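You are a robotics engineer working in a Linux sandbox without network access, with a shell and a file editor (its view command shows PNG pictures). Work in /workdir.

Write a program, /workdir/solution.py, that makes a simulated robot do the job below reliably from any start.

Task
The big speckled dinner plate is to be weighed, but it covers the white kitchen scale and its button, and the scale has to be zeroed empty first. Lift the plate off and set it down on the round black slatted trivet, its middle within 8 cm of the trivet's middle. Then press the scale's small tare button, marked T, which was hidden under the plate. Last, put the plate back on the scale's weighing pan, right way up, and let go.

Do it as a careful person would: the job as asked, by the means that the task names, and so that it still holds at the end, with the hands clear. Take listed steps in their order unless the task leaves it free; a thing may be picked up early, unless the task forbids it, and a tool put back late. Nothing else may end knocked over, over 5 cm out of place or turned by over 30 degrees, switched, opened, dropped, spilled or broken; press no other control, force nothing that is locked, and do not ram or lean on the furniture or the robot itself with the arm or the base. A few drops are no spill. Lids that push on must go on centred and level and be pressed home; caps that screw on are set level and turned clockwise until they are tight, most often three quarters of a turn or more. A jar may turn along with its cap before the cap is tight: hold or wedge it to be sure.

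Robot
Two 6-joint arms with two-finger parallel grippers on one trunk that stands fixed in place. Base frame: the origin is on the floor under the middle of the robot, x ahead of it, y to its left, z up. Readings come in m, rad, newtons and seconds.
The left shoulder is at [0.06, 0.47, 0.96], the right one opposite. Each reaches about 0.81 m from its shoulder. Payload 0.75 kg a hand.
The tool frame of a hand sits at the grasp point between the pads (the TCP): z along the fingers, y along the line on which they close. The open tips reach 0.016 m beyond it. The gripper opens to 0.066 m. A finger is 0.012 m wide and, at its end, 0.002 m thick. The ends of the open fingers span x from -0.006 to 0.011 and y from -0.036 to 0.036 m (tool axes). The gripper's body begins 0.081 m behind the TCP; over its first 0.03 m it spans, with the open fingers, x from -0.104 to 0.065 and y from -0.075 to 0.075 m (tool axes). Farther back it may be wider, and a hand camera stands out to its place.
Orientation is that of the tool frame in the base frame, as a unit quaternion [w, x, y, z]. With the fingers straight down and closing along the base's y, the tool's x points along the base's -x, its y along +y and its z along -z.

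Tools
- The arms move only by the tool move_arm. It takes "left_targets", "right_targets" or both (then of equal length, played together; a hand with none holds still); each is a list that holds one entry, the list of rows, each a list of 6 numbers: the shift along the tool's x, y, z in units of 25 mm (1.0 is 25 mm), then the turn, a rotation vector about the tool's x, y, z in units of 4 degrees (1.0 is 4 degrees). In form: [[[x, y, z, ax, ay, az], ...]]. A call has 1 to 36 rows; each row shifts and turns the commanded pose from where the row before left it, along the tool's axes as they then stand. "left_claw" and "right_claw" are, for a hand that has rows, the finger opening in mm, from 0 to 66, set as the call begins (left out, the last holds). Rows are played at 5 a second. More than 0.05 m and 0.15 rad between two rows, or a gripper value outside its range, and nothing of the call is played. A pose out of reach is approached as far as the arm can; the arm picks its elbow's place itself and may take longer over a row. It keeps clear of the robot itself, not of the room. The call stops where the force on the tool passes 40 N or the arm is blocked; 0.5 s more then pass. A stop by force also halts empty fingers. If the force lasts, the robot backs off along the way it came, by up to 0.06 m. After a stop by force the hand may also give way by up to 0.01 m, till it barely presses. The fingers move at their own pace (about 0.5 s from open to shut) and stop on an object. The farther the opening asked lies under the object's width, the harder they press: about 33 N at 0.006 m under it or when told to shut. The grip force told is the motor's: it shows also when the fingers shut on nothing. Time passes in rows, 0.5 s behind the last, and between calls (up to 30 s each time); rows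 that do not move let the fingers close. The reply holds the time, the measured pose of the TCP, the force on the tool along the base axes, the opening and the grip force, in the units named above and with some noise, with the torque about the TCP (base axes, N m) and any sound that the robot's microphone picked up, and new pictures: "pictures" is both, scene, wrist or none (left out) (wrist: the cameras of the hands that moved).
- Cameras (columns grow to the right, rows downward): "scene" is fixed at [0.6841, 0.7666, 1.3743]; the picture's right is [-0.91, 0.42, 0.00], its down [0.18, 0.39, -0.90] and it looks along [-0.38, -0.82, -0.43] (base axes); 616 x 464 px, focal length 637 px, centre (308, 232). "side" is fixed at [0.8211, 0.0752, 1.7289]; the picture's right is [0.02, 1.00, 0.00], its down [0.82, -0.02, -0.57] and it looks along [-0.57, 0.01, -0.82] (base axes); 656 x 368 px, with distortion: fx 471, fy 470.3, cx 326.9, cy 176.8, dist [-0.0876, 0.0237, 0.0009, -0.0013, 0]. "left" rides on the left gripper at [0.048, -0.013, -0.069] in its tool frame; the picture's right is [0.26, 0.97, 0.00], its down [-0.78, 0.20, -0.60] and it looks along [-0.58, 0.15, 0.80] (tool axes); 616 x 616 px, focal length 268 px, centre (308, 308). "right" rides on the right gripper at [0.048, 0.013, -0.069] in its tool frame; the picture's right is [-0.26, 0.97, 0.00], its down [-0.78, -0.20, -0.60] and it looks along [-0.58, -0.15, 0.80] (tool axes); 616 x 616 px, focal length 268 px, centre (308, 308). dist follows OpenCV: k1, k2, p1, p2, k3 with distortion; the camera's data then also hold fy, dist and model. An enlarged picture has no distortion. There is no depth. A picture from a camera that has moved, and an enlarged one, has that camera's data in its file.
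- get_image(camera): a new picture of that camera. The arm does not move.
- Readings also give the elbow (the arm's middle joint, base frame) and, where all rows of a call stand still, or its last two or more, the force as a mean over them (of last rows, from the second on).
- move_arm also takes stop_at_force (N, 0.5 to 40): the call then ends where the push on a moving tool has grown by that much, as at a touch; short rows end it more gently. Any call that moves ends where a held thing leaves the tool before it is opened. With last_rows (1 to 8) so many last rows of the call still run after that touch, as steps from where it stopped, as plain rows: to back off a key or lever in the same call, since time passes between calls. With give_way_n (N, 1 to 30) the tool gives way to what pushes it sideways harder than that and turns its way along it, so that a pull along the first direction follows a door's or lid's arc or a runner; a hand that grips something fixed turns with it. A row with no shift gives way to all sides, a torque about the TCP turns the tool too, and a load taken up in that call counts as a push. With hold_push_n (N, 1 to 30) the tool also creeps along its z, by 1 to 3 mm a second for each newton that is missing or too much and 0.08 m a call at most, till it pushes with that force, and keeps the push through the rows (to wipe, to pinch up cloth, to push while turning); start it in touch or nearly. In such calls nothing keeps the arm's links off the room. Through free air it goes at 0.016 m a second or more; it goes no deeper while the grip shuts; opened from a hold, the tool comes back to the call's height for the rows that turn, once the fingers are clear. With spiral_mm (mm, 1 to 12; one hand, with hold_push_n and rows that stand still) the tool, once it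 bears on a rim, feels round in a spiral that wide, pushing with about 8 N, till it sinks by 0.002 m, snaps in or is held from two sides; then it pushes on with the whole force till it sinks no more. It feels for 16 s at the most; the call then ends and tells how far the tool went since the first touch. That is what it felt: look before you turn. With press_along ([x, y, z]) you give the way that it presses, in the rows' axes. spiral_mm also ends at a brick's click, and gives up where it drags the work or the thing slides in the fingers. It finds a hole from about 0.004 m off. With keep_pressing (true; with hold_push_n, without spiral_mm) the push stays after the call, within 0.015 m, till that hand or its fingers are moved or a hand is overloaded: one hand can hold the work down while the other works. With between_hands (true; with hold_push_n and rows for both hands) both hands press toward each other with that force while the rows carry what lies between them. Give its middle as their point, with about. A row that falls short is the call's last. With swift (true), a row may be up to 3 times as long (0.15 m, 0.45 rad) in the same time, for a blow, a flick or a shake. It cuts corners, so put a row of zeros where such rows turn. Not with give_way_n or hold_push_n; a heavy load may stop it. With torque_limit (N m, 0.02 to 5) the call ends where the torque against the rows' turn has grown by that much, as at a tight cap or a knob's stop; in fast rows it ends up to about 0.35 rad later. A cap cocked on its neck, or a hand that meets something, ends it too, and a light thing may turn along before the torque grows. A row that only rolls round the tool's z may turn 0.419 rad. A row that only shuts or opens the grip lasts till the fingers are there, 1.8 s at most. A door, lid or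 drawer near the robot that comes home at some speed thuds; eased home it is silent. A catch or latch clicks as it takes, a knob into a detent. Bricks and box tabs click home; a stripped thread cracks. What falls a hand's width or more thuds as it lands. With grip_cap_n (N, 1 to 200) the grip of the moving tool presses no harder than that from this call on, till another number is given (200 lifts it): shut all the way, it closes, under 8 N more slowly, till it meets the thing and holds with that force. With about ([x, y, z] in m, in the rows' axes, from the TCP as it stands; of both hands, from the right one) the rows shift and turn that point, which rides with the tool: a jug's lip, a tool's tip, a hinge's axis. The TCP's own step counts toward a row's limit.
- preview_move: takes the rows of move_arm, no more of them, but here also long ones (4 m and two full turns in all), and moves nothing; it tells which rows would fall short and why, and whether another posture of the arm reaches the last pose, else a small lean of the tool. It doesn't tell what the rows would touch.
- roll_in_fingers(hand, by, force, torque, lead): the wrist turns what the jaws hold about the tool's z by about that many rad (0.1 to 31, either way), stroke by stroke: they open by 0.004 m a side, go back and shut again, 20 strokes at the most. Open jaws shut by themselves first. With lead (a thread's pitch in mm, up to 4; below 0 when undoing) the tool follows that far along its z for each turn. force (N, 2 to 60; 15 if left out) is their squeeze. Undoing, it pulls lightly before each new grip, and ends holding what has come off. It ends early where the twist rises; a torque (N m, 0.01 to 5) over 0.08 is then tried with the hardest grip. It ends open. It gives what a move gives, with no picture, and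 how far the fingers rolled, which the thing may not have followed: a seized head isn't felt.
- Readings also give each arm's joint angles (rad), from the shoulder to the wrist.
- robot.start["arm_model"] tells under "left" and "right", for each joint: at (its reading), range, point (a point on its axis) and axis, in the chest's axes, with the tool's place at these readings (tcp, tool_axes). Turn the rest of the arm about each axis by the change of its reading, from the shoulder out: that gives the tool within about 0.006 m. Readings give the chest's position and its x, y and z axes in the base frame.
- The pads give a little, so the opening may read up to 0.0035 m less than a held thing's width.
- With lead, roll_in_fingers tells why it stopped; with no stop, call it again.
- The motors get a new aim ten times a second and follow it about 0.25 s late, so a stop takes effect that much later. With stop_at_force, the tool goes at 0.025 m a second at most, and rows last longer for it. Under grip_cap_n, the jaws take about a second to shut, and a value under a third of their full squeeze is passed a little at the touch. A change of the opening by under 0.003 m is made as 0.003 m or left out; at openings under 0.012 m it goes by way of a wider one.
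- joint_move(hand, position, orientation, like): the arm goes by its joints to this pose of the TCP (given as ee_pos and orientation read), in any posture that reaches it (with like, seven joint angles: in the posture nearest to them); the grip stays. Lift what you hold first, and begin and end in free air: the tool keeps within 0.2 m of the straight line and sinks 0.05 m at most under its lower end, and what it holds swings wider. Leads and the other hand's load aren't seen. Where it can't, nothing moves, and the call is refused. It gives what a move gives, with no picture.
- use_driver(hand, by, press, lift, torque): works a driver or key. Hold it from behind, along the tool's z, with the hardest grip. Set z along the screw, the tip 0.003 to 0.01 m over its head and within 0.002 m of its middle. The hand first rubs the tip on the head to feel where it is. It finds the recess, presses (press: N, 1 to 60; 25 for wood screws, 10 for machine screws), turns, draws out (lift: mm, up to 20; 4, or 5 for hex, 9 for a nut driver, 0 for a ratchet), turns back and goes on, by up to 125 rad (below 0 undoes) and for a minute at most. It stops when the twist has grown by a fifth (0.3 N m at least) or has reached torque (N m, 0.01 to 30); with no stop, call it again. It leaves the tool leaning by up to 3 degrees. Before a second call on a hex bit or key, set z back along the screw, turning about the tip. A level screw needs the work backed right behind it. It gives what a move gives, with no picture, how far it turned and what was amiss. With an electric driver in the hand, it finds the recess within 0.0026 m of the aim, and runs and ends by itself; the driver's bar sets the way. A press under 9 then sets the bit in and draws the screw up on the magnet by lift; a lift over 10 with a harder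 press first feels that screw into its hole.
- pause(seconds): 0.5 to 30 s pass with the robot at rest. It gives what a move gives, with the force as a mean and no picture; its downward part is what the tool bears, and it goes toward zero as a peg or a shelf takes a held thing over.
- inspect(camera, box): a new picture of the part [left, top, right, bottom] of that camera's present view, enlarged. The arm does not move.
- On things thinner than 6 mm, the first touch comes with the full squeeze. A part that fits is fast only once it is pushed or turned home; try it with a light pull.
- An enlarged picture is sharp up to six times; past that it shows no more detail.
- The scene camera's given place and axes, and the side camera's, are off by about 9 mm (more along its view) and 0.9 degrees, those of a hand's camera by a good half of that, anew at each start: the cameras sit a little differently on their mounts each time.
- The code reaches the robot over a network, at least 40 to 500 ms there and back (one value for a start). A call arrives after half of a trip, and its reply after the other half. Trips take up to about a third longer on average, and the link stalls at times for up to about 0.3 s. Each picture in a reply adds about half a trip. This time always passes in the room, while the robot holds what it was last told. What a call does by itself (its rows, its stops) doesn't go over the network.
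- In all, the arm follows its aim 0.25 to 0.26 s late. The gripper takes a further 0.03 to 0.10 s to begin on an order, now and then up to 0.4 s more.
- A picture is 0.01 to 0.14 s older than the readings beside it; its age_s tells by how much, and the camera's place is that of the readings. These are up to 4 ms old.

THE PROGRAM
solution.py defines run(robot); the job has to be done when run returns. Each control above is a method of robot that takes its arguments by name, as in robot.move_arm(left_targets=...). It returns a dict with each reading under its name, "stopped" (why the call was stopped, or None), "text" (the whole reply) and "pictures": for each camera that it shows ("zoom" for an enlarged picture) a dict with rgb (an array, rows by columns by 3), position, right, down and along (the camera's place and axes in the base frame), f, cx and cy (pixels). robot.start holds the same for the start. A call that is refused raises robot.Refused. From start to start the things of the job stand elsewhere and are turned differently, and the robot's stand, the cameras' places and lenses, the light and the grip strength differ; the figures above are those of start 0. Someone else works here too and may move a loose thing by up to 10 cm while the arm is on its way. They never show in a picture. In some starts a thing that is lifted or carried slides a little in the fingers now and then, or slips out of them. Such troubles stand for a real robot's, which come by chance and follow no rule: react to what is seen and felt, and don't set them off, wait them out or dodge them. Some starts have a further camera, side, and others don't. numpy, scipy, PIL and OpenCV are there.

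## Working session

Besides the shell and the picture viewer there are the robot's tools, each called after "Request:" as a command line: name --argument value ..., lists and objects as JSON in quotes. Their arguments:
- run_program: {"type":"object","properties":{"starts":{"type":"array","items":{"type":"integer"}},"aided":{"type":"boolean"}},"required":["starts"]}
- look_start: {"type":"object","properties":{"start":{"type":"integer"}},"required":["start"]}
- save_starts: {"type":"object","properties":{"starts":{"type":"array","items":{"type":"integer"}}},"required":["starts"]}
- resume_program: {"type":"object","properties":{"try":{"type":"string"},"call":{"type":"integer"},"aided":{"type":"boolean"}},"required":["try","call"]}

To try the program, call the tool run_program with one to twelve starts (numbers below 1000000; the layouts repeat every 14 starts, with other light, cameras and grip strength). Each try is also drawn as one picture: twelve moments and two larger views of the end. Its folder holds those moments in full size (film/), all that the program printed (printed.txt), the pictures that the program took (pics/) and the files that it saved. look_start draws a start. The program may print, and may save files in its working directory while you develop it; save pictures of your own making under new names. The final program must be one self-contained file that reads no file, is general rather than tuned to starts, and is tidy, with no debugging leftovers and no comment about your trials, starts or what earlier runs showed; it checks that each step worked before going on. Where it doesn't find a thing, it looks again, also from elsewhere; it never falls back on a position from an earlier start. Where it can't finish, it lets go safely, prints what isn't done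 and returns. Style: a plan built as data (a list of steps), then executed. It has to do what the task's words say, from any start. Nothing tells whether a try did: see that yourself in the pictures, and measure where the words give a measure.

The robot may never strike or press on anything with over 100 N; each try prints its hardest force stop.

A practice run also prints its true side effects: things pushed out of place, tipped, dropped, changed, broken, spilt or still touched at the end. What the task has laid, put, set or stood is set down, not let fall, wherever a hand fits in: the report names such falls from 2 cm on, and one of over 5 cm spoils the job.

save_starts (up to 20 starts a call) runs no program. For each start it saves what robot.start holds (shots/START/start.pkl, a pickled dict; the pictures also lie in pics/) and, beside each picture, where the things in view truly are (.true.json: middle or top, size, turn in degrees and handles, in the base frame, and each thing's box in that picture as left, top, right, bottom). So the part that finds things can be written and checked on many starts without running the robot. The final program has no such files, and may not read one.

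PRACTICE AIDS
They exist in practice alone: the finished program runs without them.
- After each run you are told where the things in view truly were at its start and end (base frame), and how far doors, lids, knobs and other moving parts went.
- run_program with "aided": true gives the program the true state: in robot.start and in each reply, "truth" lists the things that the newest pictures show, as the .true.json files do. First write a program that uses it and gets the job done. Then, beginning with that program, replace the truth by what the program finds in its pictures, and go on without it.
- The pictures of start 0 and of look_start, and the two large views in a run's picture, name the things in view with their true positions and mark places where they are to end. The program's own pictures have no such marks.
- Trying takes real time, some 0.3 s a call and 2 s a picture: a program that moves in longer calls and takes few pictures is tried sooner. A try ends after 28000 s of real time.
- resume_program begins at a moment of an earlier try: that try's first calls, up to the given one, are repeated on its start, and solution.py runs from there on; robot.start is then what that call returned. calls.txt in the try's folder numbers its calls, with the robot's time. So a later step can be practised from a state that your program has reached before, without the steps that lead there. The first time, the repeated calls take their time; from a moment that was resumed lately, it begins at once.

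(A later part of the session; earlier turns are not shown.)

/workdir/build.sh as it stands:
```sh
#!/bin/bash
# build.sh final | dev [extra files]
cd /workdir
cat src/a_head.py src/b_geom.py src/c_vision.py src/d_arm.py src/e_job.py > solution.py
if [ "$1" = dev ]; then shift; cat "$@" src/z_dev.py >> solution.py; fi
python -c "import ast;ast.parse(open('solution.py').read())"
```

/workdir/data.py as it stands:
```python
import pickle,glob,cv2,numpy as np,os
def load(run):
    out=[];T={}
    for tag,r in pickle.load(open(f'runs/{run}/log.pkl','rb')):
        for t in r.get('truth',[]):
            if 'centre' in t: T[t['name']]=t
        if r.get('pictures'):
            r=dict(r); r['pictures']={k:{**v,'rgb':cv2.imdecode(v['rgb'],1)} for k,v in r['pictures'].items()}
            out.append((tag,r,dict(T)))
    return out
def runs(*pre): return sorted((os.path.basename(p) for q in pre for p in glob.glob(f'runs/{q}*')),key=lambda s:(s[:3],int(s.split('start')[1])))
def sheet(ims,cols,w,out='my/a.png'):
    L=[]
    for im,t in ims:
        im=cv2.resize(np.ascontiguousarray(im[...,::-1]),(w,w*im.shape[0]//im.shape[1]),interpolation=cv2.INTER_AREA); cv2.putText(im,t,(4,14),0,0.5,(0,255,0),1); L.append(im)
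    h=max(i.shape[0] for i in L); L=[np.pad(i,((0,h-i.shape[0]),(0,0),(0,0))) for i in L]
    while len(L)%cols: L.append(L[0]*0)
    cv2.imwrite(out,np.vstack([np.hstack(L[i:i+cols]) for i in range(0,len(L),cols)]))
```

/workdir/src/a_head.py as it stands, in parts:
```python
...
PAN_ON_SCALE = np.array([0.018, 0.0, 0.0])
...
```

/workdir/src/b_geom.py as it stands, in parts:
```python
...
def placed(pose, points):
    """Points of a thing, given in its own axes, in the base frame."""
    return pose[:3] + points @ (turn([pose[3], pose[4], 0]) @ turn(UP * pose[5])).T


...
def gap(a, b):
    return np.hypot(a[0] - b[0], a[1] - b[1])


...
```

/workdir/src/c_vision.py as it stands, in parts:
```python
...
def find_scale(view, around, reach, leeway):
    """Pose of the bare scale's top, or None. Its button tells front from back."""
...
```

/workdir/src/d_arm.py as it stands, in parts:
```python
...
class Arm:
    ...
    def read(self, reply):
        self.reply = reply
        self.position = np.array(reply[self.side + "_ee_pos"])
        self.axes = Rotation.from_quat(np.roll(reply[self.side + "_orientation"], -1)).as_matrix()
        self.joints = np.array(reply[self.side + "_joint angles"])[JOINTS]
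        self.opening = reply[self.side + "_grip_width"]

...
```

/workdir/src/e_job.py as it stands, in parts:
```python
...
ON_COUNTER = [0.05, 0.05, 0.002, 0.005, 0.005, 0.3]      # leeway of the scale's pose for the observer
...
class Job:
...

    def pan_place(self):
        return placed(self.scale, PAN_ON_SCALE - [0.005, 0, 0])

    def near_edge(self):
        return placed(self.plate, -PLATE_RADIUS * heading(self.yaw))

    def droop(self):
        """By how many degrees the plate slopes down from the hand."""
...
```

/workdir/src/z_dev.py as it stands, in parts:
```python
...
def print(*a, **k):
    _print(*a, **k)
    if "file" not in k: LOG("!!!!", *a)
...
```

```bash
cd /workdir && python rep.py 024; cat src/z_dev.py; cat src/x_drop.py; cat rep.py
```

```text
024_start4001 n=114 gf=34 tilt=6 z=0.979 
024_start4002 n=124 gf=33 tilt=7 z=0.98 
024_start4003 n=120 gf=32 tilt=8 z=0.975 
024_start4004 n=123 gf=30 tilt=7 z=0.975 
024_start4005 n=115 gf=33 tilt=7 z=0.978 
024_start4006 n=114 gf=33 tilt=10 z=0.974 91:slid+5
024_start4007 n=114 gf=34 tilt=7 z=0.982 
024_start4008 n=114 gf=26 tilt=13 z=0.971 
024_start4009 n=114 gf=34 tilt=8 z=0.976 
024_start4010 n=117 gf=22 tilt=14 z=0.973 
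024_start4011 n=117 gf=34 tilt=7 z=0.975 
024_start4012 n=117 gf=34 tilt=10 z=0.976 94:slid+6


# ======== development wrapper
import pickle, sys, time, traceback
np.set_printoptions(precision=4, suppress=True, linewidth=220)
_LOG = []
def LOG(*a):
    with open("dev.txt", "a") as f: print(*a, file=f)
class Spy:
    def __init__(s, robot): s._r = robot; s.start = robot.start; s.Refused = robot.Refused; s.n = 0; s.T = {}
    def __getattr__(s, name):
        def call(**kw):
            r = getattr(s._r, name)(**kw); s.n += 1
            f = sys._getframe(1); names = []
            while f is not None:
                if isinstance(f.f_locals.get("self"), Job): names.append(f.f_code.co_name)
                f = f.f_back
            tag = ">".join(n for n in names[::-1] if n != "watch")
            side = kw.get("camera") or kw.get("hand") or ("left" if "left_targets" in kw else "right")
            tr = ""
            for t in r.get("truth", []):
                if "centre" in t and t["name"] in ("dinner plate", "trivet", "kitchen scale"):
                    v = (t["centre"], t.get("tilt"), t.get("yaw"))
                    if s.T.get(t["name"]) != v: tr += f" {t['name'].split()[-1]}={v}"
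                    s.T[t["name"]] = v
            extra = [l for l in r["text"].split("\n") if l.startswith(("heard", "note")) or "out of reach" in l]
            if name == "preview_move": LOG(f"{s.n} {tag} PREVIEW {r['text'][:90]}")
            elif name == "get_image": LOG(f"{s.n} {tag} PIC {side}{tr}")
            else: LOG(f"{s.n} t={r['clock']:.1f} {tag} {side[0]} {r[side+'_ee_pos']} w={r[side+'_grip_width']} gf={r[side+'_grip_force']} F={r[side+'_ft_force']} {r['stopped'] or ''} {extra or ''}{tr}")
            q = dict(r)
            if "pictures" in q: q["pictures"] = {k: {**v, "rgb": cv2.imencode(".png", v["rgb"])[1]} for k, v in q["pictures"].items()}
            q["n"] = s.n
            _LOG.append((tag, q))
            return r
        return call
_move = Arm.move
def _logged_move(self, position, axes=None, **kw):
    axes0 = self.axes if axes is None else axes
    _move(self, position, axes, **kw)
    if self.side == "left": LOG(f"      err={((self.position-position)*1000).round(1)} rot={np.degrees(rotvec(self.axes@axes0.T)).round(1)} lag={(self.lag()*1000).round()}")
Arm.move = _logged_move
def _spy_fn(name):
    fn = globals()[name]
    def w(*a, **k):
        out = fn(*a, **k); o = out[0] if isinstance(out, list) and out else out
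        LOG(f"      {name} ->", o if o is None or len(o) < 6 else f"{o[:3]} {np.degrees(o[3:]).round(1)}"); return out
    globals()[name] = w
for _n in ("find_discs", "refit_rim", "find_trivet", "find_scale", "camera_offset"): _spy_fn(_n)
_run, _print = run, print
def print(*a, **k):
    _print(*a, **k)
    if "file" not in k: LOG("!!!!", *a)
def run(robot):
    try: _run(Spy(robot))
    finally: pickle.dump(_LOG, open("log.pkl", "wb"))


_steer = Job.steer
_count = [0]
def _dropping(self, centre, yaw):
    _steer(self, centre, yaw)
    _count[0] += 1
    when = 1 + int(abs(self.hand.robot.start["left_ft_force"][0] * 10 + self.hand.robot.start["left_ee_pos"][0] * 1e4)) % 6
    if _count[0] == when:
        print("DROP at steer", when)
        h = self.hand; keep = h.lags[True].copy()
        h.play(h.rows_to(h.command[0] - 0.05 * h.command[1][:, 2], h.command[1]) + STILL * 2, 0.03)
        h.play(STILL * 3, 0.0)
        h.rest()
        raise Trouble("the left arm stopped: the thing left the fingers")
Job.steer = _dropping
import sys,re,glob,pickle,numpy as np
from data import runs
for run in runs(*sys.argv[1:]):
    L=open(f'runs/{run}/dev.txt').read().split('\n'); out=[]; last={}; gf=0; dl=None; tilt=0; zmax=0
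    for l in L:
        m=re.match(r'(\d+) (?:t=\S+ )?(\S+)',l)
        if l.startswith('!!!!') and 'Done' not in l: out.append('!'+l[5:90])
        if not m: continue
        for name,c,t,y in re.findall(r'(plate|scale|trivet)=\(\[([^]]*)\], ([^,]*), ([^)]*)\)',l):
            c=np.array(eval(c)); y=float(y)
            if name=='plate':
                tilt=max(tilt,float(t)); zmax=max(zmax,c[2])
                if name in last and not re.search('carry|lift|lower',m[2]) and np.linalg.norm(c-last[name][0])>0.0035: out.append(f'{m[1]}:{m[2][:12]}:plate{((c-last[name][0])*1000).round().astype(int).tolist()}')
            elif name in last and (np.linalg.norm(c-last[name][0])>0.0025 or abs(y-last[name][1])>1.5): out.append(f'{m[1]}:{m[2][:12]}:{name}{((c-last[name][0])*1000).round().astype(int).tolist()}{y-last[name][1]:+.0f}')
            last[name]=(c,y)
        h=re.search(r' l (\[[^]]*\]) w=(\S+)',l)
        if h and re.search('carry|lift',m[2]) and 'plate' in last and 'steer' in m[2]:
            d=np.linalg.norm(np.array(eval(h[1]))-last['plate'][0])
            if dl is not None and abs(d-dl)>0.005: out.append(f'{m[1]}:slid{(d-dl)*1000:+.0f}')
            dl=d
        elif h: dl=None
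        g=re.search(r'gf=(\S+)',l)
        if g: gf=max(gf,float(g[1]))
        if 'stopped' in l and 'press_button' not in l: out.append(f'{m[1]}:STOP '+l[l.index('stopped'):][:80])
    n=re.findall(r'^(\d+) ','\n'.join(L),re.M)[-1]
    print(run,f'n={n} gf={gf:.0f} tilt={tilt:.0f} z={zmax}',' '.join(out))
```

View /workdir/runs/024_start4009/film.png

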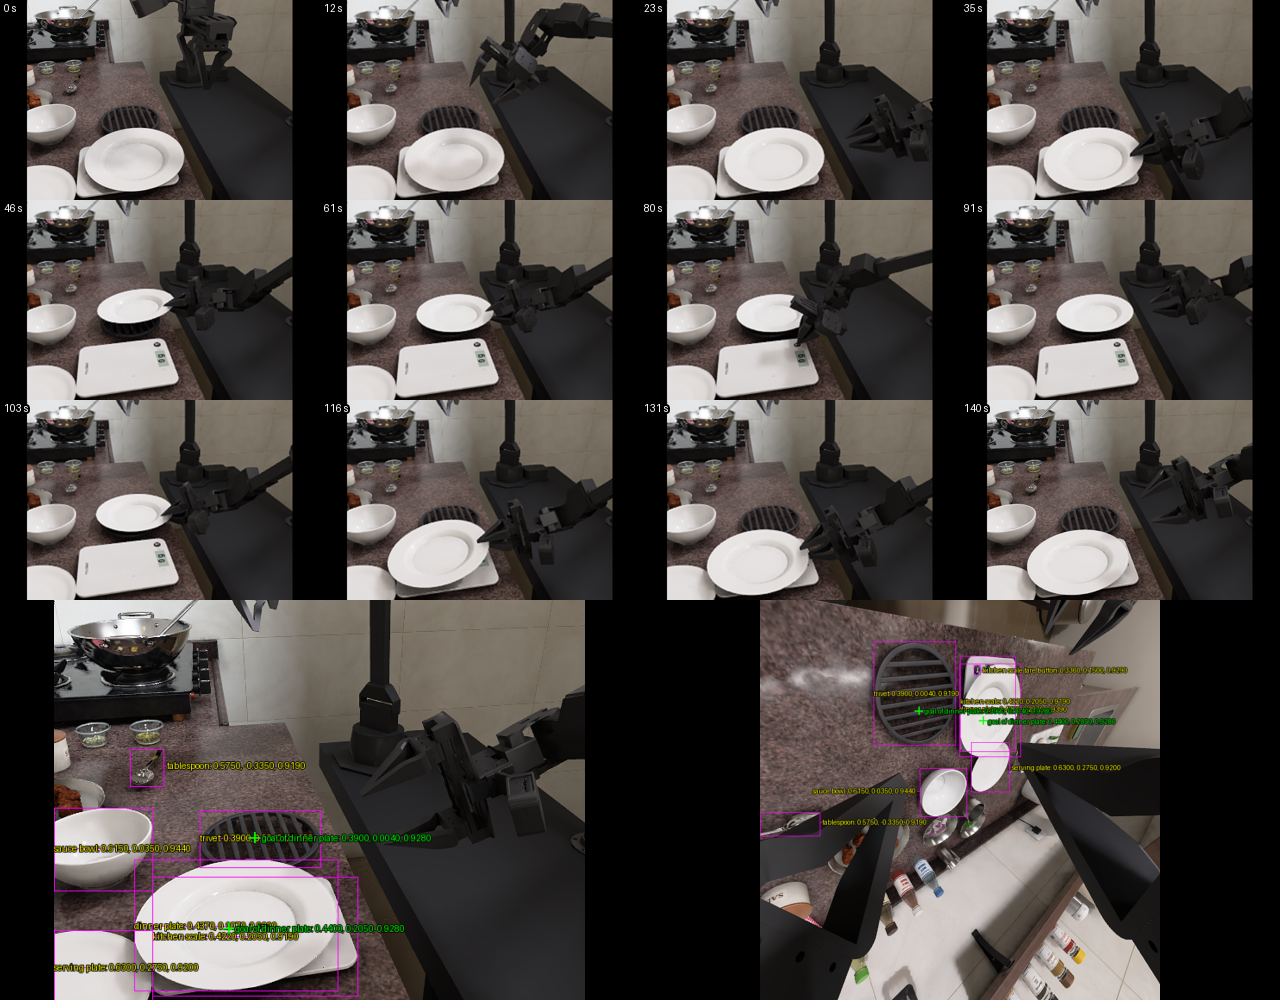

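```bash
cd /workdir && rm -rf src_bak2 && cp -r src src_bak2 && python - <<'EOF'
p='src/e_job.py'; s=open(p).read()
old='''    def pan_place(self):
        return placed(self.scale, PAN_ON_SCALE - [0.005, 0, 0])
'''
new='''    def pan_place(self):
        """The pan's middle. It follows the scale if that is moved while it is still in view."""
        scale = find_scale(self.view, self.scale, 0.15, ON_COUNTER)
        if scale is not None and gap(scale, self.scale) > 0.01:
            self.scale = scale
        return placed(self.scale, PAN_ON_SCALE - [0.005, 0, 0])
'''
assert old in s
open(p,'w').write(s.replace(old,new))
EOF
./build.sh dev
```

```text
(no output)
```

Request:
run_program --starts '[5001,5002,5003,5004,5005,5006,5007,5008,5009,5010,5011,5012]' --aided true

```text
start 5001: the program ran to its end; ended at 130 s after 114 calls; force stops 0; side effects: none; picture: runs/025_start5001/film.png
truly, at the start (base frame, m): dinner plate middle [0.499, 0.155, 0.939], turned -90.0 degrees; trivet top [0.481, -0.085, 0.928], turned -122.0 degrees; kitchen scale tare button middle [0.435, 0.1, 0.929], slid to -0.0 (shut 0.0, open 0.002); kitchen scale pan top [0.539, 0.155, 0.928], turned -90.0 degrees; trivet middle [0.481, -0.085, 0.919], turned -122.0 degrees; kitchen scale middle [0.521, 0.155, 0.919], turned -90.0 degrees
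truly, at the end (base frame, m): dinner plate middle [0.531, 0.156, 0.939], turned -87.0 degrees; trivet top [0.481, -0.085, 0.928], turned -122.0 degrees; kitchen scale tare button middle [0.435, 0.1, 0.929], slid to -0.0 (shut 0.0, open 0.002); kitchen scale pan top [0.539, 0.155, 0.928], turned -90.0 degrees; kitchen scale middle [0.521, 0.155, 0.919], turned -90.0 degrees; trivet middle [0.481, -0.085, 0.919], turned -122.0 degrees; serving plate middle [0.73, 0.225, 0.92], turned -90.0 degrees; sauce bowl middle [0.715, -0.015, 0.944], turned -90.0 degrees
truly, parts that move: kitchen scale tare button slides from 0 (shut) to 2 (open) mm: -0 at the start, -0 to 2 on the way, -0 at the end; right pan cupboard door turns from 0 (shut) to 108 (open) degrees: 0 at the start, 0 to 0 on the way, 0 at the end; top drawer unit drawer slides from 0 (shut) to 475 (open) mm: 0 at the start, 0 to 0 on the way, 0 at the end
Done: the plate is back on the zeroed scale.

start 5002: the program ran to its end; ended at 139 s after 114 calls; force stops 0; side effects: none; picture: runs/025_start5002/film.png
truly, at the start (base frame, m): dinner plate middle [0.399, 0.255, 0.939], turned -90.0 degrees; trivet top [0.356, 0.033, 0.928], turned 63.0 degrees; kitchen scale pan top [0.439, 0.255, 0.928], turned -90.0 degrees; kitchen scale middle [0.421, 0.255, 0.919], turned -90.0 degrees; igniter button middle [0.49, -0.657, 0.951], slid to -0.0 (shut 0.0, open 0.006); trivet middle [0.356, 0.033, 0.919], turned 63.0 degrees; front left burner knob middle [0.472, -0.722, 0.954], turned to 0.0 degrees (shut 0.0, open 170.0); chilli seed bowl middle [0.59, -0.45, 0.929], turned -90.0 degrees; steel kadai middle [0.622, -0.71, 1.076], turned -89.0 degrees; serving plate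 middle [0.63, 0.325, 0.92], turned -90.0 degrees; tablespoon middle [0.575, -0.285, 0.919], turned 82.0 degrees; pan support middle [0.622, -0.71, 1.012], turned -43.0 degrees; sauce bowl middle [0.615, 0.085, 0.944], turned -90.0 degrees
truly, at the end (base frame, m): dinner plate middle [0.434, 0.255, 0.939], turned -89.0 degrees; trivet top [0.356, 0.033, 0.928], turned 63.0 degrees; kitchen scale tare button middle [0.335, 0.2, 0.929], slid to -0.0 (shut 0.0, open 0.002); kitchen scale pan top [0.439, 0.255, 0.928], turned -90.0 degrees; kitchen scale middle [0.421, 0.255, 0.919], turned -90.0 degrees; trivet middle [0.356, 0.033, 0.919], turned 63.0 degrees; serving plate middle [0.63, 0.325, 0.92], turned -90.0 degrees; tablespoon middle [0.575, -0.285, 0.919], turned 82.0 degrees; sauce bowl middle [0.615, 0.085, 0.944], turned -90.0 degrees
truly, parts that move: igniter button slides from 0 (shut) to 6 (open) mm: -0 at the start, -0 to -0 on the way, -0 at the end; front left burner knob turns from 0 (shut) to 170 (open) degrees: 0 at the start, 0 to 0 on the way, 0 at the end; kitchen scale tare button slides from 0 (shut) to 2 (open) mm: -0 at the start, -0 to 2 on the way, -0 at the end; right pan cupboard door turns from 0 (shut) to 108 (open) degrees: 0 at the start, 0 to 0 on the way, 0 at the end; top drawer unit drawer slides from 0 (shut) to 475 (open) mm: 0 at the start, 0 to 0 on the way, 0 at the end
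Done: the plate is back on the zeroed scale.

start 5003: the program ran to its end; ended at 126 s after 116 calls; force stops 0; side effects: none; picture: runs/025_start5003/film.png
truly, at the start (base frame, m): dinner plate middle [0.399, 0.205, 0.939], turned -90.0 degrees; trivet top [0.39, 0.004, 0.928], turned -87.0 degrees; kitchen scale pan top [0.439, 0.205, 0.928], turned -90.0 degrees; kitchen scale middle [0.421, 0.205, 0.919], turned -90.0 degrees; chilli seed bowl middle [0.59, -0.5, 0.929], turned -90.0 degrees; trivet middle [0.39, 0.004, 0.919], turned -87.0 degrees; tablespoon middle [0.575, -0.335, 0.919], turned 82.0 degrees; serving plate middle [0.63, 0.275, 0.92], turned -90.0 degrees; steel skimmer middle [0.558, -0.815, 1.103], turned -142.0 degrees; steel kadai middle [0.622, -0.76, 1.076], turned -89.0 degrees
truly, at the end (base frame, m): dinner plate middle [0.435, 0.202, 0.939], turned -83.0 degrees; trivet top [0.39, 0.004, 0.928], turned -87.0 degrees; kitchen scale tare button middle [0.335, 0.15, 0.929], slid to -0.0 (shut 0.0, open 0.002); kitchen scale pan top [0.439, 0.205, 0.928], turned -90.0 degrees; kitchen scale middle [0.421, 0.205, 0.919], turned -90.0 degrees; trivet middle [0.39, 0.004, 0.919], turned -87.0 degrees; serving plate middle [0.63, 0.275, 0.92], turned -90.0 degrees; tablespoon middle [0.575, -0.335, 0.919], turned 82.0 degrees; sauce bowl middle [0.615, 0.035, 0.944], turned -90.0 degrees
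truly, parts that move: kitchen scale tare button slides from 0 (shut) to 2 (open) mm: -0 at the start, -0 to 2 on the way, -0 at the end; right pan cupboard door turns from 0 (shut) to 108 (open) degrees: 0 at the start, 0 to 0 on the way, 0 at the end; top drawer unit drawer slides from 0 (shut) to 475 (open) mm: 0 at the start, 0 to 0 on the way, 0 at the end
Done: the plate is back on the zeroed scale.

start 5004: the program ran to its end; ended at 145 s after 118 calls; force stops 0; side effects: none; picture: runs/025_start5004/film.png
truly, at the start (base frame, m): dinner plate middle [0.399, 0.055, 0.939], turned -90.0 degrees; trivet top [0.395, -0.168, 0.928], turned 14.0 degrees; kitchen scale pan top [0.439, 0.055, 0.928], turned -90.0 degrees; trivet middle [0.395, -0.168, 0.919], turned 14.0 degrees; kitchen scale middle [0.421, 0.055, 0.919], turned -90.0 degrees; sauce bowl middle [0.615, -0.115, 0.944], turned -90.0 degrees; serving plate middle [0.63, 0.125, 0.92], turned -90.0 degrees; tablespoon middle [0.575, -0.485, 0.919], turned 82.0 degrees
truly, at the end (base frame, m): dinner plate middle [0.431, 0.057, 0.939], turned -84.0 degrees; trivet top [0.395, -0.168, 0.928], turned 14.0 degrees; kitchen scale tare button middle [0.335, 0.0, 0.929], slid to -0.0 (shut 0.0, open 0.002); kitchen scale pan top [0.439, 0.055, 0.928], turned -90.0 degrees; kitchen scale middle [0.421, 0.055, 0.919], turned -90.0 degrees; trivet middle [0.395, -0.168, 0.919], turned 14.0 degrees; sauce bowl middle [0.615, -0.115, 0.944], turned -90.0 degrees; serving plate middle [0.63, 0.125, 0.92], turned -90.0 degrees
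truly, parts that move: right pan cupboard door turns from 0 (shut) to 108 (open) degrees: 0 at the start, 0 to 0 on the way, 0 at the end; kitchen scale tare button slides from 0 (shut) to 2 (open) mm: -0 at the start, -0 to 2 on the way, -0 at the end; top drawer unit drawer slides from 0 (shut) to 475 (open) mm: 0 at the start, 0 to 0 on the way, 0 at the end
Done: the plate is back on the zeroed scale.

start 5005: the program ran to its end; ended at 150 s after 118 calls; force stops 0; side effects: none; picture: runs/025_start5005/film.png
truly, at the start (base frame, m): dinner plate middle [0.449, 0.205, 0.939], turned -90.0 degrees; trivet top [0.438, -0.067, 0.928], turned 25.0 degrees; kitchen scale pan top [0.489, 0.205, 0.928], turned -90.0 degrees; kitchen scale middle [0.471, 0.205, 0.919], turned -90.0 degrees; trivet middle [0.438, -0.067, 0.919], turned 25.0 degrees; serving plate middle [0.68, 0.275, 0.92], turned -90.0 degrees; teaspoon middle [0.69, 0.445, 0.917], turned -10.0 degrees; garlic bulb middle [0.65, 0.585, 0.947], turned -70.0 degrees; sauce bowl middle [0.665, 0.035, 0.944], turned -90.0 degrees
truly, at the end (base frame, m): dinner plate middle [0.483, 0.203, 0.939], turned -85.0 degrees; trivet top [0.438, -0.067, 0.928], turned 25.0 degrees; kitchen scale tare button middle [0.385, 0.15, 0.929], slid to -0.0 (shut 0.0, open 0.002); kitchen scale pan top [0.489, 0.205, 0.928], turned -90.0 degrees; kitchen scale middle [0.471, 0.205, 0.919], turned -90.0 degrees; trivet middle [0.438, -0.067, 0.919], turned 25.0 degrees; serving plate middle [0.68, 0.275, 0.92], turned -90.0 degrees; sauce bowl middle [0.665, 0.035, 0.944], turned -90.0 degrees; tablespoon middle [0.625, -0.335, 0.919], turned 82.0 degrees
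truly, parts that move: kitchen scale tare button slides from 0 (shut) to 2 (open) mm: -0 at the start, -0 to 2 on the way, -0 at the end; right pan cupboard door turns from 0 (shut) to 108 (open) degrees: 0 at the start, 0 to 0 on the way, 0 at the end; top drawer unit drawer slides from 0 (shut) to 475 (open) mm: 0 at the start, 0 to 0 on the way, 0 at the end
Done: the plate is back on the zeroed scale.

start 5006: the program ran to its end; ended at 138 s after 117 calls; force stops 0; side effects: none; picture: runs/025_start5006/film.png
truly, at the start (base frame, m): dinner plate middle [0.449, 0.205, 0.939], turned -90.0 degrees; trivet top [0.456, -0.066, 0.928], turned -100.0 degrees; kitchen scale pan top [0.489, 0.205, 0.928], turned -90.0 degrees; trivet middle [0.456, -0.066, 0.919], turned -100.0 degrees; kitchen scale middle [0.471, 0.205, 0.919], turned -90.0 degrees; sauce bowl middle [0.665, 0.035, 0.944], turned -90.0 degrees
truly, at the end (base frame, m): dinner plate middle [0.483, 0.202, 0.939], turned -90.0 degrees; trivet top [0.456, -0.066, 0.928], turned -100.0 degrees; kitchen scale tare button middle [0.385, 0.15, 0.929], slid to -0.0 (shut 0.0, open 0.002); kitchen scale pan top [0.489, 0.205, 0.928], turned -90.0 degrees; kitchen scale middle [0.471, 0.205, 0.919], turned -90.0 degrees; trivet middle [0.456, -0.066, 0.919], turned -100.0 degrees; serving plate middle [0.68, 0.275, 0.92], turned -90.0 degrees; sauce bowl middle [0.665, 0.035, 0.944], turned -90.0 degrees
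truly, parts that move: kitchen scale tare button slides from 0 (shut) to 2 (open) mm: -0 at the start, -0 to 2 on the way, -0 at the end; right pan cupboard door turns from 0 (shut) to 108 (open) degrees: 0 at the start, 0 to 0 on the way, 0 at the end; top drawer unit drawer slides from 0 (shut) to 475 (open) mm: 0 at the start, 0 to 0 on the way, 0 at the end; second drawer unit drawer slides from 0 (shut) to 475 (open) mm: 0 at the start, 0 to 0 on the way, 0 at the end
Done: the plate is back on the zeroed scale.

start 5007: the program ran to its end; ended at 157 s after 117 calls; force stops 0; side effects: none; picture: runs/025_start5007/film.png
truly, at the start (base frame, m): dinner plate middle [0.399, 0.205, 0.939], turned -90.0 degrees; trivet top [0.377, -0.042, 0.928], turned 127.0 degrees; kitchen scale pan top [0.439, 0.205, 0.928], turned -90.0 degrees; trivet middle [0.377, -0.042, 0.919], turned 127.0 degrees; kitchen scale middle [0.421, 0.205, 0.919], turned -90.0 degrees; sauce bowl middle [0.615, 0.035, 0.944], turned -90.0 degrees; tablespoon middle [0.575, -0.335, 0.919], turned 82.0 degrees; serving plate middle [0.63, 0.275, 0.92], turned -90.0 degrees; top drawer unit drawer middle [0.512, -0.265, 0.779], slid to 0.0 (shut 0.0, open 0.475)
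truly, at the end (base frame, m): dinner plate middle [0.436, 0.209, 0.939], turned -79.0 degrees; trivet top [0.377, -0.042, 0.928], turned 127.0 degrees; kitchen scale tare button middle [0.335, 0.15, 0.929], slid to -0.0 (shut 0.0, open 0.002); kitchen scale pan top [0.439, 0.205, 0.928], turned -90.0 degrees; kitchen scale middle [0.421, 0.205, 0.919], turned -90.0 degrees; trivet middle [0.377, -0.042, 0.919], turned 127.0 degrees; serving plate middle [0.63, 0.275, 0.92], turned -90.0 degrees; sauce bowl middle [0.615, 0.035, 0.944], turned -90.0 degrees; tablespoon middle [0.575, -0.335, 0.919], turned 82.0 degrees
truly, parts that move: top drawer unit drawer slides from 0 (shut) to 475 (open) mm: 0 at the start, 0 to 0 on the way, 0 at the end; kitchen scale tare button slides from 0 (shut) to 2 (open) mm: -0 at the start, -0 to 2 on the way, -0 at the end; right pan cupboard door turns from 0 (shut) to 108 (open) degrees: 0 at the start, 0 to 0 on the way, 0 at the end
Done: the plate is back on the zeroed scale.

start 5008: the program ran to its end; ended at 138 s after 116 calls; force stops 0; side effects: none; picture: runs/025_start5008/film.png
truly, at the start (base frame, m): dinner plate middle [0.399, 0.205, 0.939], turned -90.0 degrees; trivet top [0.343, -0.052, 0.928], turned -93.0 degrees; kitchen scale pan top [0.439, 0.205, 0.928], turned -90.0 degrees; kitchen scale middle [0.421, 0.205, 0.919], turned -90.0 degrees; serving plate middle [0.63, 0.275, 0.92], turned -90.0 degrees; trivet middle [0.343, -0.052, 0.919], turned -93.0 degrees; chilli seed bowl middle [0.59, -0.5, 0.929], turned -90.0 degrees; sauce bowl middle [0.615, 0.035, 0.944], turned -90.0 degrees; front left burner knob middle [0.472, -0.772, 0.954], turned to 0.0 degrees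 (shut 0.0, open 170.0); tablespoon middle [0.575, -0.335, 0.919], turned 82.0 degrees; teaspoon middle [0.64, 0.445, 0.917], turned -10.0 degrees; steel skimmer middle [0.558, -0.815, 1.103], turned -142.0 degrees; steel kadai middle [0.622, -0.76, 1.076], turned -89.0 degrees
truly, at the end (base frame, m): dinner plate middle [0.433, 0.205, 0.939], turned -88.0 degrees; trivet top [0.343, -0.052, 0.928], turned -93.0 degrees; kitchen scale tare button middle [0.335, 0.15, 0.929], slid to -0.0 (shut 0.0, open 0.002); kitchen scale pan top [0.439, 0.205, 0.928], turned -90.0 degrees; kitchen scale middle [0.421, 0.205, 0.919], turned -90.0 degrees; trivet middle [0.343, -0.052, 0.919], turned -93.0 degrees; serving plate middle [0.63, 0.275, 0.92], turned -90.0 degrees; sauce bowl middle [0.615, 0.035, 0.944], turned -90.0 degrees; tablespoon middle [0.575, -0.335, 0.919], turned 82.0 degrees
truly, parts that move: front left burner knob turns from 0 (shut) to 170 (open) degrees: 0 at the start, 0 to 0 on the way, 0 at the end; kitchen scale tare button slides from 0 (shut) to 2 (open) mm: -0 at the start, -0 to 2 on the way, -0 at the end; right pan cupboard door turns from 0 (shut) to 108 (open) degrees: 0 at the start, 0 to 0 on the way, 0 at the end; top drawer unit drawer slides from 0 (shut) to 475 (open) mm: 0 at the start, 0 to 0 on the way, 0 at the end
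Done: the plate is back on the zeroed scale.

start 5009: the program ran to its end; ended at 135 s after 114 calls; force stops 0; side effects: none; picture: runs/025_start5009/film.png
truly, at the start (base frame, m): dinner plate middle [0.449, 0.205, 0.939], turned -90.0 degrees; trivet top [0.424, -0.015, 0.928], turned 93.0 degrees; kitchen scale pan top [0.489, 0.205, 0.928], turned -90.0 degrees; kitchen scale middle [0.471, 0.205, 0.919], turned -90.0 degrees; serving plate middle [0.68, 0.275, 0.92], turned -90.0 degrees; garlic bulb middle [0.65, 0.585, 0.947], turned -70.0 degrees; teaspoon middle [0.69, 0.445, 0.917], turned -10.0 degrees; igniter button middle [0.54, -0.707, 0.951], slid to -0.0 (shut 0.0, open 0.006); chilli seed bowl middle [0.64, -0.5, 0.929], turned -90.0 degrees; front left burner knob middle [0.522, -0.772, 0.954], turned to 0.0 degrees (shut 0.0, open 170.0); ginger root middle [0.74, 0.595, 0.932], turned -80.0 degrees; trivet middle [0.424, -0.015, 0.919], turned 93.0 degrees; tablespoon middle [0.625, -0.335, 0.919], turned 82.0 degrees; chilli middle [0.645, 0.72, 0.931], turned -95.0 degrees; plastic board middle [0.695, 0.66, 0.915], turned -88.0 degrees
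truly, at the end (base frame, m): dinner plate middle [0.484, 0.206, 0.939], turned -89.0 degrees; trivet top [0.424, -0.015, 0.928], turned 93.0 degrees; kitchen scale tare button middle [0.385, 0.15, 0.929], slid to -0.0 (shut 0.0, open 0.002); kitchen scale pan top [0.489, 0.205, 0.928], turned -90.0 degrees; kitchen scale middle [0.471, 0.205, 0.919], turned -90.0 degrees; trivet middle [0.424, -0.015, 0.919], turned 93.0 degrees; serving plate middle [0.68, 0.275, 0.92], turned -90.0 degrees; sauce bowl middle [0.665, 0.035, 0.944], turned -90.0 degrees; tablespoon middle [0.625, -0.335, 0.919], turned 82.0 degrees
truly, parts that move: igniter button slides from 0 (shut) to 6 (open) mm: -0 at the start, -0 to -0 on the way, -0 at the end; front left burner knob turns from 0 (shut) to 170 (open) degrees: 0 at the start, 0 to 0 on the way, 0 at the end; kitchen scale tare button slides from 0 (shut) to 2 (open) mm: -0 at the start, -0 to 2 on the way, -0 at the end; right pan cupboard door turns from 0 (shut) to 108 (open) degrees: 0 at the start, 0 to 0 on the way, 0 at the end; top drawer unit drawer slides from 0 (shut) to 475 (open) mm: 0 at the start, 0 to 0 on the way, 0 at the end
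Done: the plate is back on the zeroed scale.

start 5010: the program ran to its end; ended at 153 s after 120 calls; force stops 0; side effects: none; picture: runs/025_start5010/film.png
truly, at the start (base frame, m): dinner plate middle [0.499, 0.205, 0.939], turned -90.0 degrees; trivet top [0.48, -0.214, 0.928], turned -70.0 degrees; kitchen scale pan top [0.539, 0.205, 0.928], turned -90.0 degrees; kitchen scale middle [0.521, 0.205, 0.919], turned -90.0 degrees; trivet middle [0.48, -0.214, 0.919], turned -70.0 degrees
truly, at the end (base frame, m): dinner plate middle [0.532, 0.202, 0.939], turned -88.0 degrees; trivet top [0.48, -0.214, 0.928], turned -70.0 degrees; kitchen scale tare button middle [0.435, 0.15, 0.929], slid to -0.0 (shut 0.0, open 0.002); kitchen scale pan top [0.539, 0.205, 0.928], turned -90.0 degrees; kitchen scale middle [0.521, 0.205, 0.919], turned -90.0 degrees; trivet middle [0.48, -0.214, 0.919], turned -70.0 degrees; serving plate middle [0.73, 0.275, 0.92], turned -90.0 degrees; sauce bowl middle [0.715, 0.035, 0.944], turned -90.0 degrees
truly, parts that move: kitchen scale tare button slides from 0 (shut) to 2 (open) mm: -0 at the start, -0 to 2 on the way, -0 at the end; right pan cupboard door turns from 0 (shut) to 108 (open) degrees: 0 at the start, 0 to 0 on the way, 0 at the end; top drawer unit drawer slides from 0 (shut) to 475 (open) mm: 0 at the start, 0 to 0 on the way, 0 at the end; second drawer unit drawer slides from 0 (shut) to 475 (open) mm: 0 at the start, 0 to 0 on the way, 0 at the end
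Done: the plate is back on the zeroed scale.

start 5011: the program ran to its end; ended at 144 s after 121 calls; force stops 0; side effects: none; picture: runs/025_start5011/film.png
truly, at the start (base frame, m): dinner plate middle [0.449, 0.205, 0.939], turned -90.0 degrees; trivet top [0.429, -0.111, 0.928], turned -174.0 degrees; kitchen scale pan top [0.489, 0.205, 0.928], turned -90.0 degrees; kitchen scale middle [0.471, 0.205, 0.919], turned -90.0 degrees; trivet middle [0.429, -0.111, 0.919], turned -174.0 degrees; serving plate middle [0.68, 0.275, 0.92], turned -90.0 degrees; sauce bowl middle [0.665, 0.035, 0.944], turned -90.0 degrees
truly, at the end (base frame, m): dinner plate middle [0.483, 0.199, 0.939], turned -85.0 degrees; trivet top [0.429, -0.111, 0.928], turned -174.0 degrees; kitchen scale tare button middle [0.385, 0.15, 0.929], slid to -0.0 (shut 0.0, open 0.002); kitchen scale pan top [0.489, 0.205, 0.928], turned -90.0 degrees; kitchen scale middle [0.471, 0.205, 0.919], turned -90.0 degrees; trivet middle [0.429, -0.111, 0.919], turned -174.0 degrees; serving plate middle [0.68, 0.275, 0.92], turned -90.0 degrees; sauce bowl middle [0.665, 0.035, 0.944], turned -90.0 degrees; tablespoon middle [0.625, -0.335, 0.919], turned 82.0 degrees
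truly, parts that move: kitchen scale tare button slides from 0 (shut) to 2 (open) mm: -0 at the start, -0 to 2 on the way, -0 at the end; right pan cupboard door turns from 0 (shut) to 108 (open) degrees: 0 at the start, 0 to 0 on the way, 0 at the end; top drawer unit drawer slides from 0 (shut) to 475 (open) mm: 0 at the start, 0 to 0 on the way, 0 at the end; second drawer unit drawer slides from 0 (shut) to 475 (open) mm: 0 at the start, 0 to 0 on the way, 0 at the end
Done: the plate is back on the zeroed scale.

start 5012: the program ran to its end; ended at 128 s after 123 calls; force stops 0; side effects: none; picture: runs/025_start5012/film.png
truly, at the start (base frame, m): dinner plate middle [0.449, 0.255, 0.939], turned -90.0 degrees; trivet top [0.446, -0.076, 0.928], turned -36.0 degrees; kitchen scale tare button middle [0.385, 0.2, 0.929], slid to -0.0 (shut 0.0, open 0.002); kitchen scale pan top [0.489, 0.255, 0.928], turned -90.0 degrees; kitchen scale middle [0.471, 0.255, 0.919], turned -90.0 degrees; serving plate middle [0.68, 0.325, 0.92], turned -90.0 degrees; igniter button middle [0.54, -0.657, 0.951], slid to -0.0 (shut 0.0, open 0.006); teaspoon middle [0.69, 0.495, 0.917], turned -10.0 degrees; garlic bulb middle [0.65, 0.635, 0.947], turned -70.0 degrees; chilli seed bowl middle [0.64, -0.45, 0.929], turned -90.0 degrees; sauce bowl middle [0.665, 0.085, 0.944], turned -90.0 degrees
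truly, at the end (base frame, m): dinner plate middle [0.484, 0.258, 0.939], turned -86.0 degrees; trivet top [0.446, -0.076, 0.928], turned -36.0 degrees; kitchen scale tare button middle [0.385, 0.2, 0.929], slid to -0.0 (shut 0.0, open 0.002); kitchen scale pan top [0.489, 0.255, 0.928], turned -90.0 degrees; kitchen scale middle [0.471, 0.255, 0.919], turned -90.0 degrees; trivet middle [0.446, -0.076, 0.919], turned -36.0 degrees; serving plate middle [0.68, 0.325, 0.92], turned -90.0 degrees; sauce bowl middle [0.665, 0.085, 0.944], turned -90.0 degrees; tablespoon middle [0.625, -0.285, 0.919], turned 82.0 degrees
truly, parts that move: kitchen scale tare button slides from 0 (shut) to 2 (open) mm: -0 at the start, -0 to 2 on the way, -0 at the end; igniter button slides from 0 (shut) to 6 (open) mm: -0 at the start, -0 to -0 on the way, -0 at the end; right pan cupboard door turns from 0 (shut) to 108 (open) degrees: 0 at the start, 0 to 0 on the way, 0 at the end; top drawer unit drawer slides from 0 (shut) to 475 (open) mm: 0 at the start, 0 to 0 on the way, 0 at the end; second drawer unit drawer slides from 0 (shut) to 475 (open) mm: 0 at the start, 0 to 0 on the way, 0 at the end
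Done: the plate is back on the zeroed scale.
```

```bash
cd /workdir && python rep.py 025; python - <<'EOF'
import glob,re,numpy as np
for d in sorted(glob.glob('runs/025_*')):
    L=open(d+'/dev.txt').read().split('\n')
    res=[]; tag=''
    for l in L:
        m=re.match(r'(\d+) (?:t=\S+ )?(\S+)',l)
        if m: tag=m[2]
        if 'find_scale ->' in l:
            v=re.findall(r'\[([^]]*)\]',l)
            res.append((tag, None if not v else np.array(v[0].split(),float), None if not v else float(v[1].split()[2])))
    ref=[r for r in res if r[0].startswith('see_scale')][-1]
    print(d[-4:], ' '.join('-' if r[1] is None else f'{((r[1]-ref[1])*1000).round().astype(int).tolist()}{r[2]-ref[2]:+.0f}' for r in res if not r[0].startswith(('see_scale','reach_button'))))
EOF
```

```text
025_start5001 n=114 gf=34 tilt=8 z=0.98 
025_start5002 n=114 gf=34 tilt=7 z=0.977 
025_start5003 n=116 gf=33 tilt=9 z=0.977 34:slid+6
025_start5004 n=118 gf=33 tilt=8 z=0.976 
025_start5005 n=118 gf=28 tilt=12 z=0.971 
025_start5006 n=117 gf=34 tilt=8 z=0.977 
025_start5007 n=117 gf=27 tilt=15 z=0.973 
025_start5008 n=116 gf=28 tilt=9 z=0.972 
025_start5009 n=114 gf=31 tilt=13 z=0.978 91:slid+6
025_start5010 n=120 gf=33 tilt=7 z=0.98 
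025_start5011 n=121 gf=33 tilt=13 z=0.972 
025_start5012 n=123 gf=26 tilt=11 z=0.97 
5001 [0, 1, 0]+0 - - - -
5002 - - - - -
5003 - - - - -
5004 [0, 1, 0]+0 - - - -
5005 [0, 0, 0]+0 - - - -
5006 [0, 1, 0]+0 - - - -
5007 [0, 1, 0]-0 - - - -
5008 [0, 1, -1]+0 - - - -
5009 [0, 1, 0]+0 - - - -
5010 [0, 0, 0]+0 [0, 0, 0]-0 [0, 1, -1]-0 - [-1, 7, 0]+1 -
5011 [0, 0, 0]-0 [0, 1, 0]-0 - - [-1, 2, 0]+1 -
5012 [0, 1, 0]+0 [0, 1, -1]+0 - - - -
```

```bash
cd /workdir && cat src/x_map.py; cat src/x_look.py; ls runs | sed 's/_start.*//' | uniq -c; grep -l "^x" runs/*/printed.txt | head; for d in runs/01[5-7]_* runs/020_*; do echo $d; head -c 1500 $d/printed.txt; done
```

```text
def run(robot):
    import pickle
    job = Job(robot); job.survey(); job.ready_hand(); hand = job.hand
    hand.swing_to(np.array([0.35, 0.15, 1.08]), hand_axes(np.radians(-25), GRASP_PITCH), SIDE_POSTURE)
    home = hand.command; out = {}
    for x in (0.30, 0.34, 0.38, 0.42, 0.50, 0.58):
        for y in np.arange(-0.32, 0.37, 0.085):
            for yaw in (20, 5, -10, -25, -40, -55):
                ahead = heading(np.radians(yaw)); c = np.array([x, y, RIM_Z]); axes = hand_axes(np.radians(yaw), GRASP_PITCH)
                grasp = c - PLATE_RADIUS * ahead - axes @ RIM_IN_JAWS
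                hand.command = home
                rows = []
                for p, a in ((grasp + 0.1 * UP, axes), (grasp, axes), (grasp + 0.03 * UP, hand_axes(np.radians(yaw), CARRY_PITCH)),
                             (grasp - 0.062 * axes[:, 2], axes), (c - 0.19 * ahead + 0.11 * UP, axes)):
                    shift, swing = p - hand.command[0], rotvec(hand.command[1].T @ a)
                    rows.append(np.r_[hand.command[1].T @ shift / 0.025, np.degrees(swing) / 4].tolist()); hand.command = p, a
                try: t = robot.preview_move(left_targets=[rows])["text"]
                except robot.Refused as e: t = "REFUSED " + str(e)
                out[x, round(y, 3), yaw] = t
    pickle.dump(out, open("map.pkl", "wb"))


_leave = Job.leave_rim
def _leave_look(self):
    h = self.hand; ahead = heading(self.yaw)
    self.glimpse_plate()
    expected = self.plate + np.r_[self.link, rotvec(self.upright)[:2], 0]
    rim = refit_rim(h.look(), expected, ahead)
    LOG("      expected edge in tool", (placed(expected, -PLATE_RADIUS * ahead) - h.position) @ h.axes * 1000)
    if rim is not None: LOG("      EDGE in tool", (placed(rim, -PLATE_RADIUS * ahead) - h.position) @ h.axes * 1000)
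    _leave(self)
Job.leave_rim = _leave_look
_lift = Job.lift_plate
def _lift_look(self):
    h = self.hand; ahead = heading(self.yaw)
    expected = self.plate + np.r_[self.link, rotvec(self.upright)[:2], 0]
    rim = refit_rim(h.look(), expected, ahead)
    if rim is not None: LOG("      EDGE0 in tool", (placed(rim, -PLATE_RADIUS * ahead) - h.position) @ h.axes * 1000)
    _lift(self)
Job.lift_plate = _lift_look
      1 002
      1 003
      1 004
      1 005
      6 006
     12 007
      1 008
      1 009
      1 010
      1 011
     12 012
     12 013
     12 014
      1 015
     12 016
      8 017
      6 018
     12 019
      4 020
     12 021
      6 022
     12 023
     12 024
     12 025
runs/015_start4
runs/016_start1012
Done: the plate is back on the zeroed scale.
runs/016_start1013
Done: the plate is back on the zeroed scale.
runs/016_start1014
Done: the plate is back on the zeroed scale.
runs/016_start1015
Done: the plate is back on the zeroed scale.
runs/016_start1016
Done: the plate is back on the zeroed scale.
runs/016_start1017
Done: the plate is back on the zeroed scale.
runs/016_start1018
Done: the plate is back on the zeroed scale.
runs/016_start1019
Done: the plate is back on the zeroed scale.
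runs/016_start1020
Done: the plate is back on the zeroed scale.
runs/016_start1021
Done: the plate is back on the zeroed scale.
runs/016_start1022
Done: the plate is back on the zeroed scale.
runs/016_start1025
Done: the plate is back on the zeroed scale.
runs/017_start1014
DROP at steer 3
While trying to set the plate down on the trivet: the left arm stopped: the thing left the fingers
After trying to set the plate down on the trivet: the left arm stopped: stopped in row 5 (left hand): the held thing left the tool; the commanded pose is now the measured one
While trying to set the plate down on the trivet: the left arm stopped: stopped in row 6 (left hand): the force on the tool passed its limit at 40 N (the readings are from after the stop); the commanded pose is now the measured one
While trying to set the plate down on the trivet: the left arm stopped: stopped in row 4 (left hand): the force on the tool passed its limit at 40 N (the readings are from after the stop); the commanded pose is now the measured one
While trying to set the plate down on the trivet: the left arm stopped: stopped in row 7 (left hand): the force on the tool passed its limit at 40 N (the readings are from after the stop); the commanded pose is now the measured one
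While trying to set the plate down on the trivet: the plate is not where it was
Not done: set the plate down on the trivet; press the tare button; put the plate back on the pan
runs/017_start26
DROP at steer 2
While trying to set the plate down on the trivet: the left arm stopped: the thing left the fingers
While trying to set the plate down on the trivet: the plate is not where it was
Done: the plate is back on the zeroed scale.
runs/017_start27
DROP at steer 6
While trying to put the plate back on the pan: the left arm stopped: the thing left the fingers
Done: the plate is back on the zeroed scale.
runs/017_start28
DROP at steer 3
While trying to set the plate down on the trivet: the left arm stopped: the thing left the fingers
After trying to set the plate down on the trivet: the left arm stopped: stopped in row 5 (left hand): the held thing left the tool; the commanded pose is now the measured one
While trying to set the plate down on the trivet: the hand does not see the plate
While trying to set the plate down on the trivet: the left arm stopped: stopped in row 4 (left hand): the force on the tool passed its limit at 40 N (the readings are from after the stop); the commanded pose is now the measured one
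While trying to set the plate down on the trivet: the left arm stopped: stopped in row 4 (left hand): the force on the tool passed its limit at 40 N (the readings are from after the stop); the commanded pose is now the measured one
While trying to set the plate down on the trivet: the left arm stopped: stopped in row 4 (left hand): the force on the tool passed its limit at 40 N (the readings are from after the stop); the commanded pose is now the measured one
Not done: set the plate down on the trivet; press the tare button; put the plate back on the pan
runs/017_start31
DROP at steer 3
While trying to set the plate down on the trivet: the left arm stopped: the thing left the fingers
Done: the plate is back on the zeroed scale.
runs/017_start32
DROP at steer 3
While trying to set the plate down on the trivet: the left arm stopped: the thing left the fingers
After trying to set the plate down on the trivet: the plate is not in the fingers
While trying to press the tare button: the left hand does not get to its place
While trying to put the plate back on the pan: the left hand does not get to its place
Done: the plate is back on the zeroed scale.
runs/017_start35
DROP at steer 3
While trying to set the plate down on the trivet: the left arm stopped: the thing left the fingers
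Done: the plate is back on the zeroed scale.
runs/017_start38
DROP at steer 3
While trying to set the plate down on the trivet: the left arm stopped: the thing left the fingers
Done: the plate is back on the zeroed scale.
runs/020_start2001
Done: the plate is back on the zeroed scale.
runs/020_start2002
Done: the plate is back on the zeroed scale.
runs/020_start2010
Done: the plate is back on the zeroed scale.
runs/020_start2012
Done: the plate is back on the zeroed scale.
```

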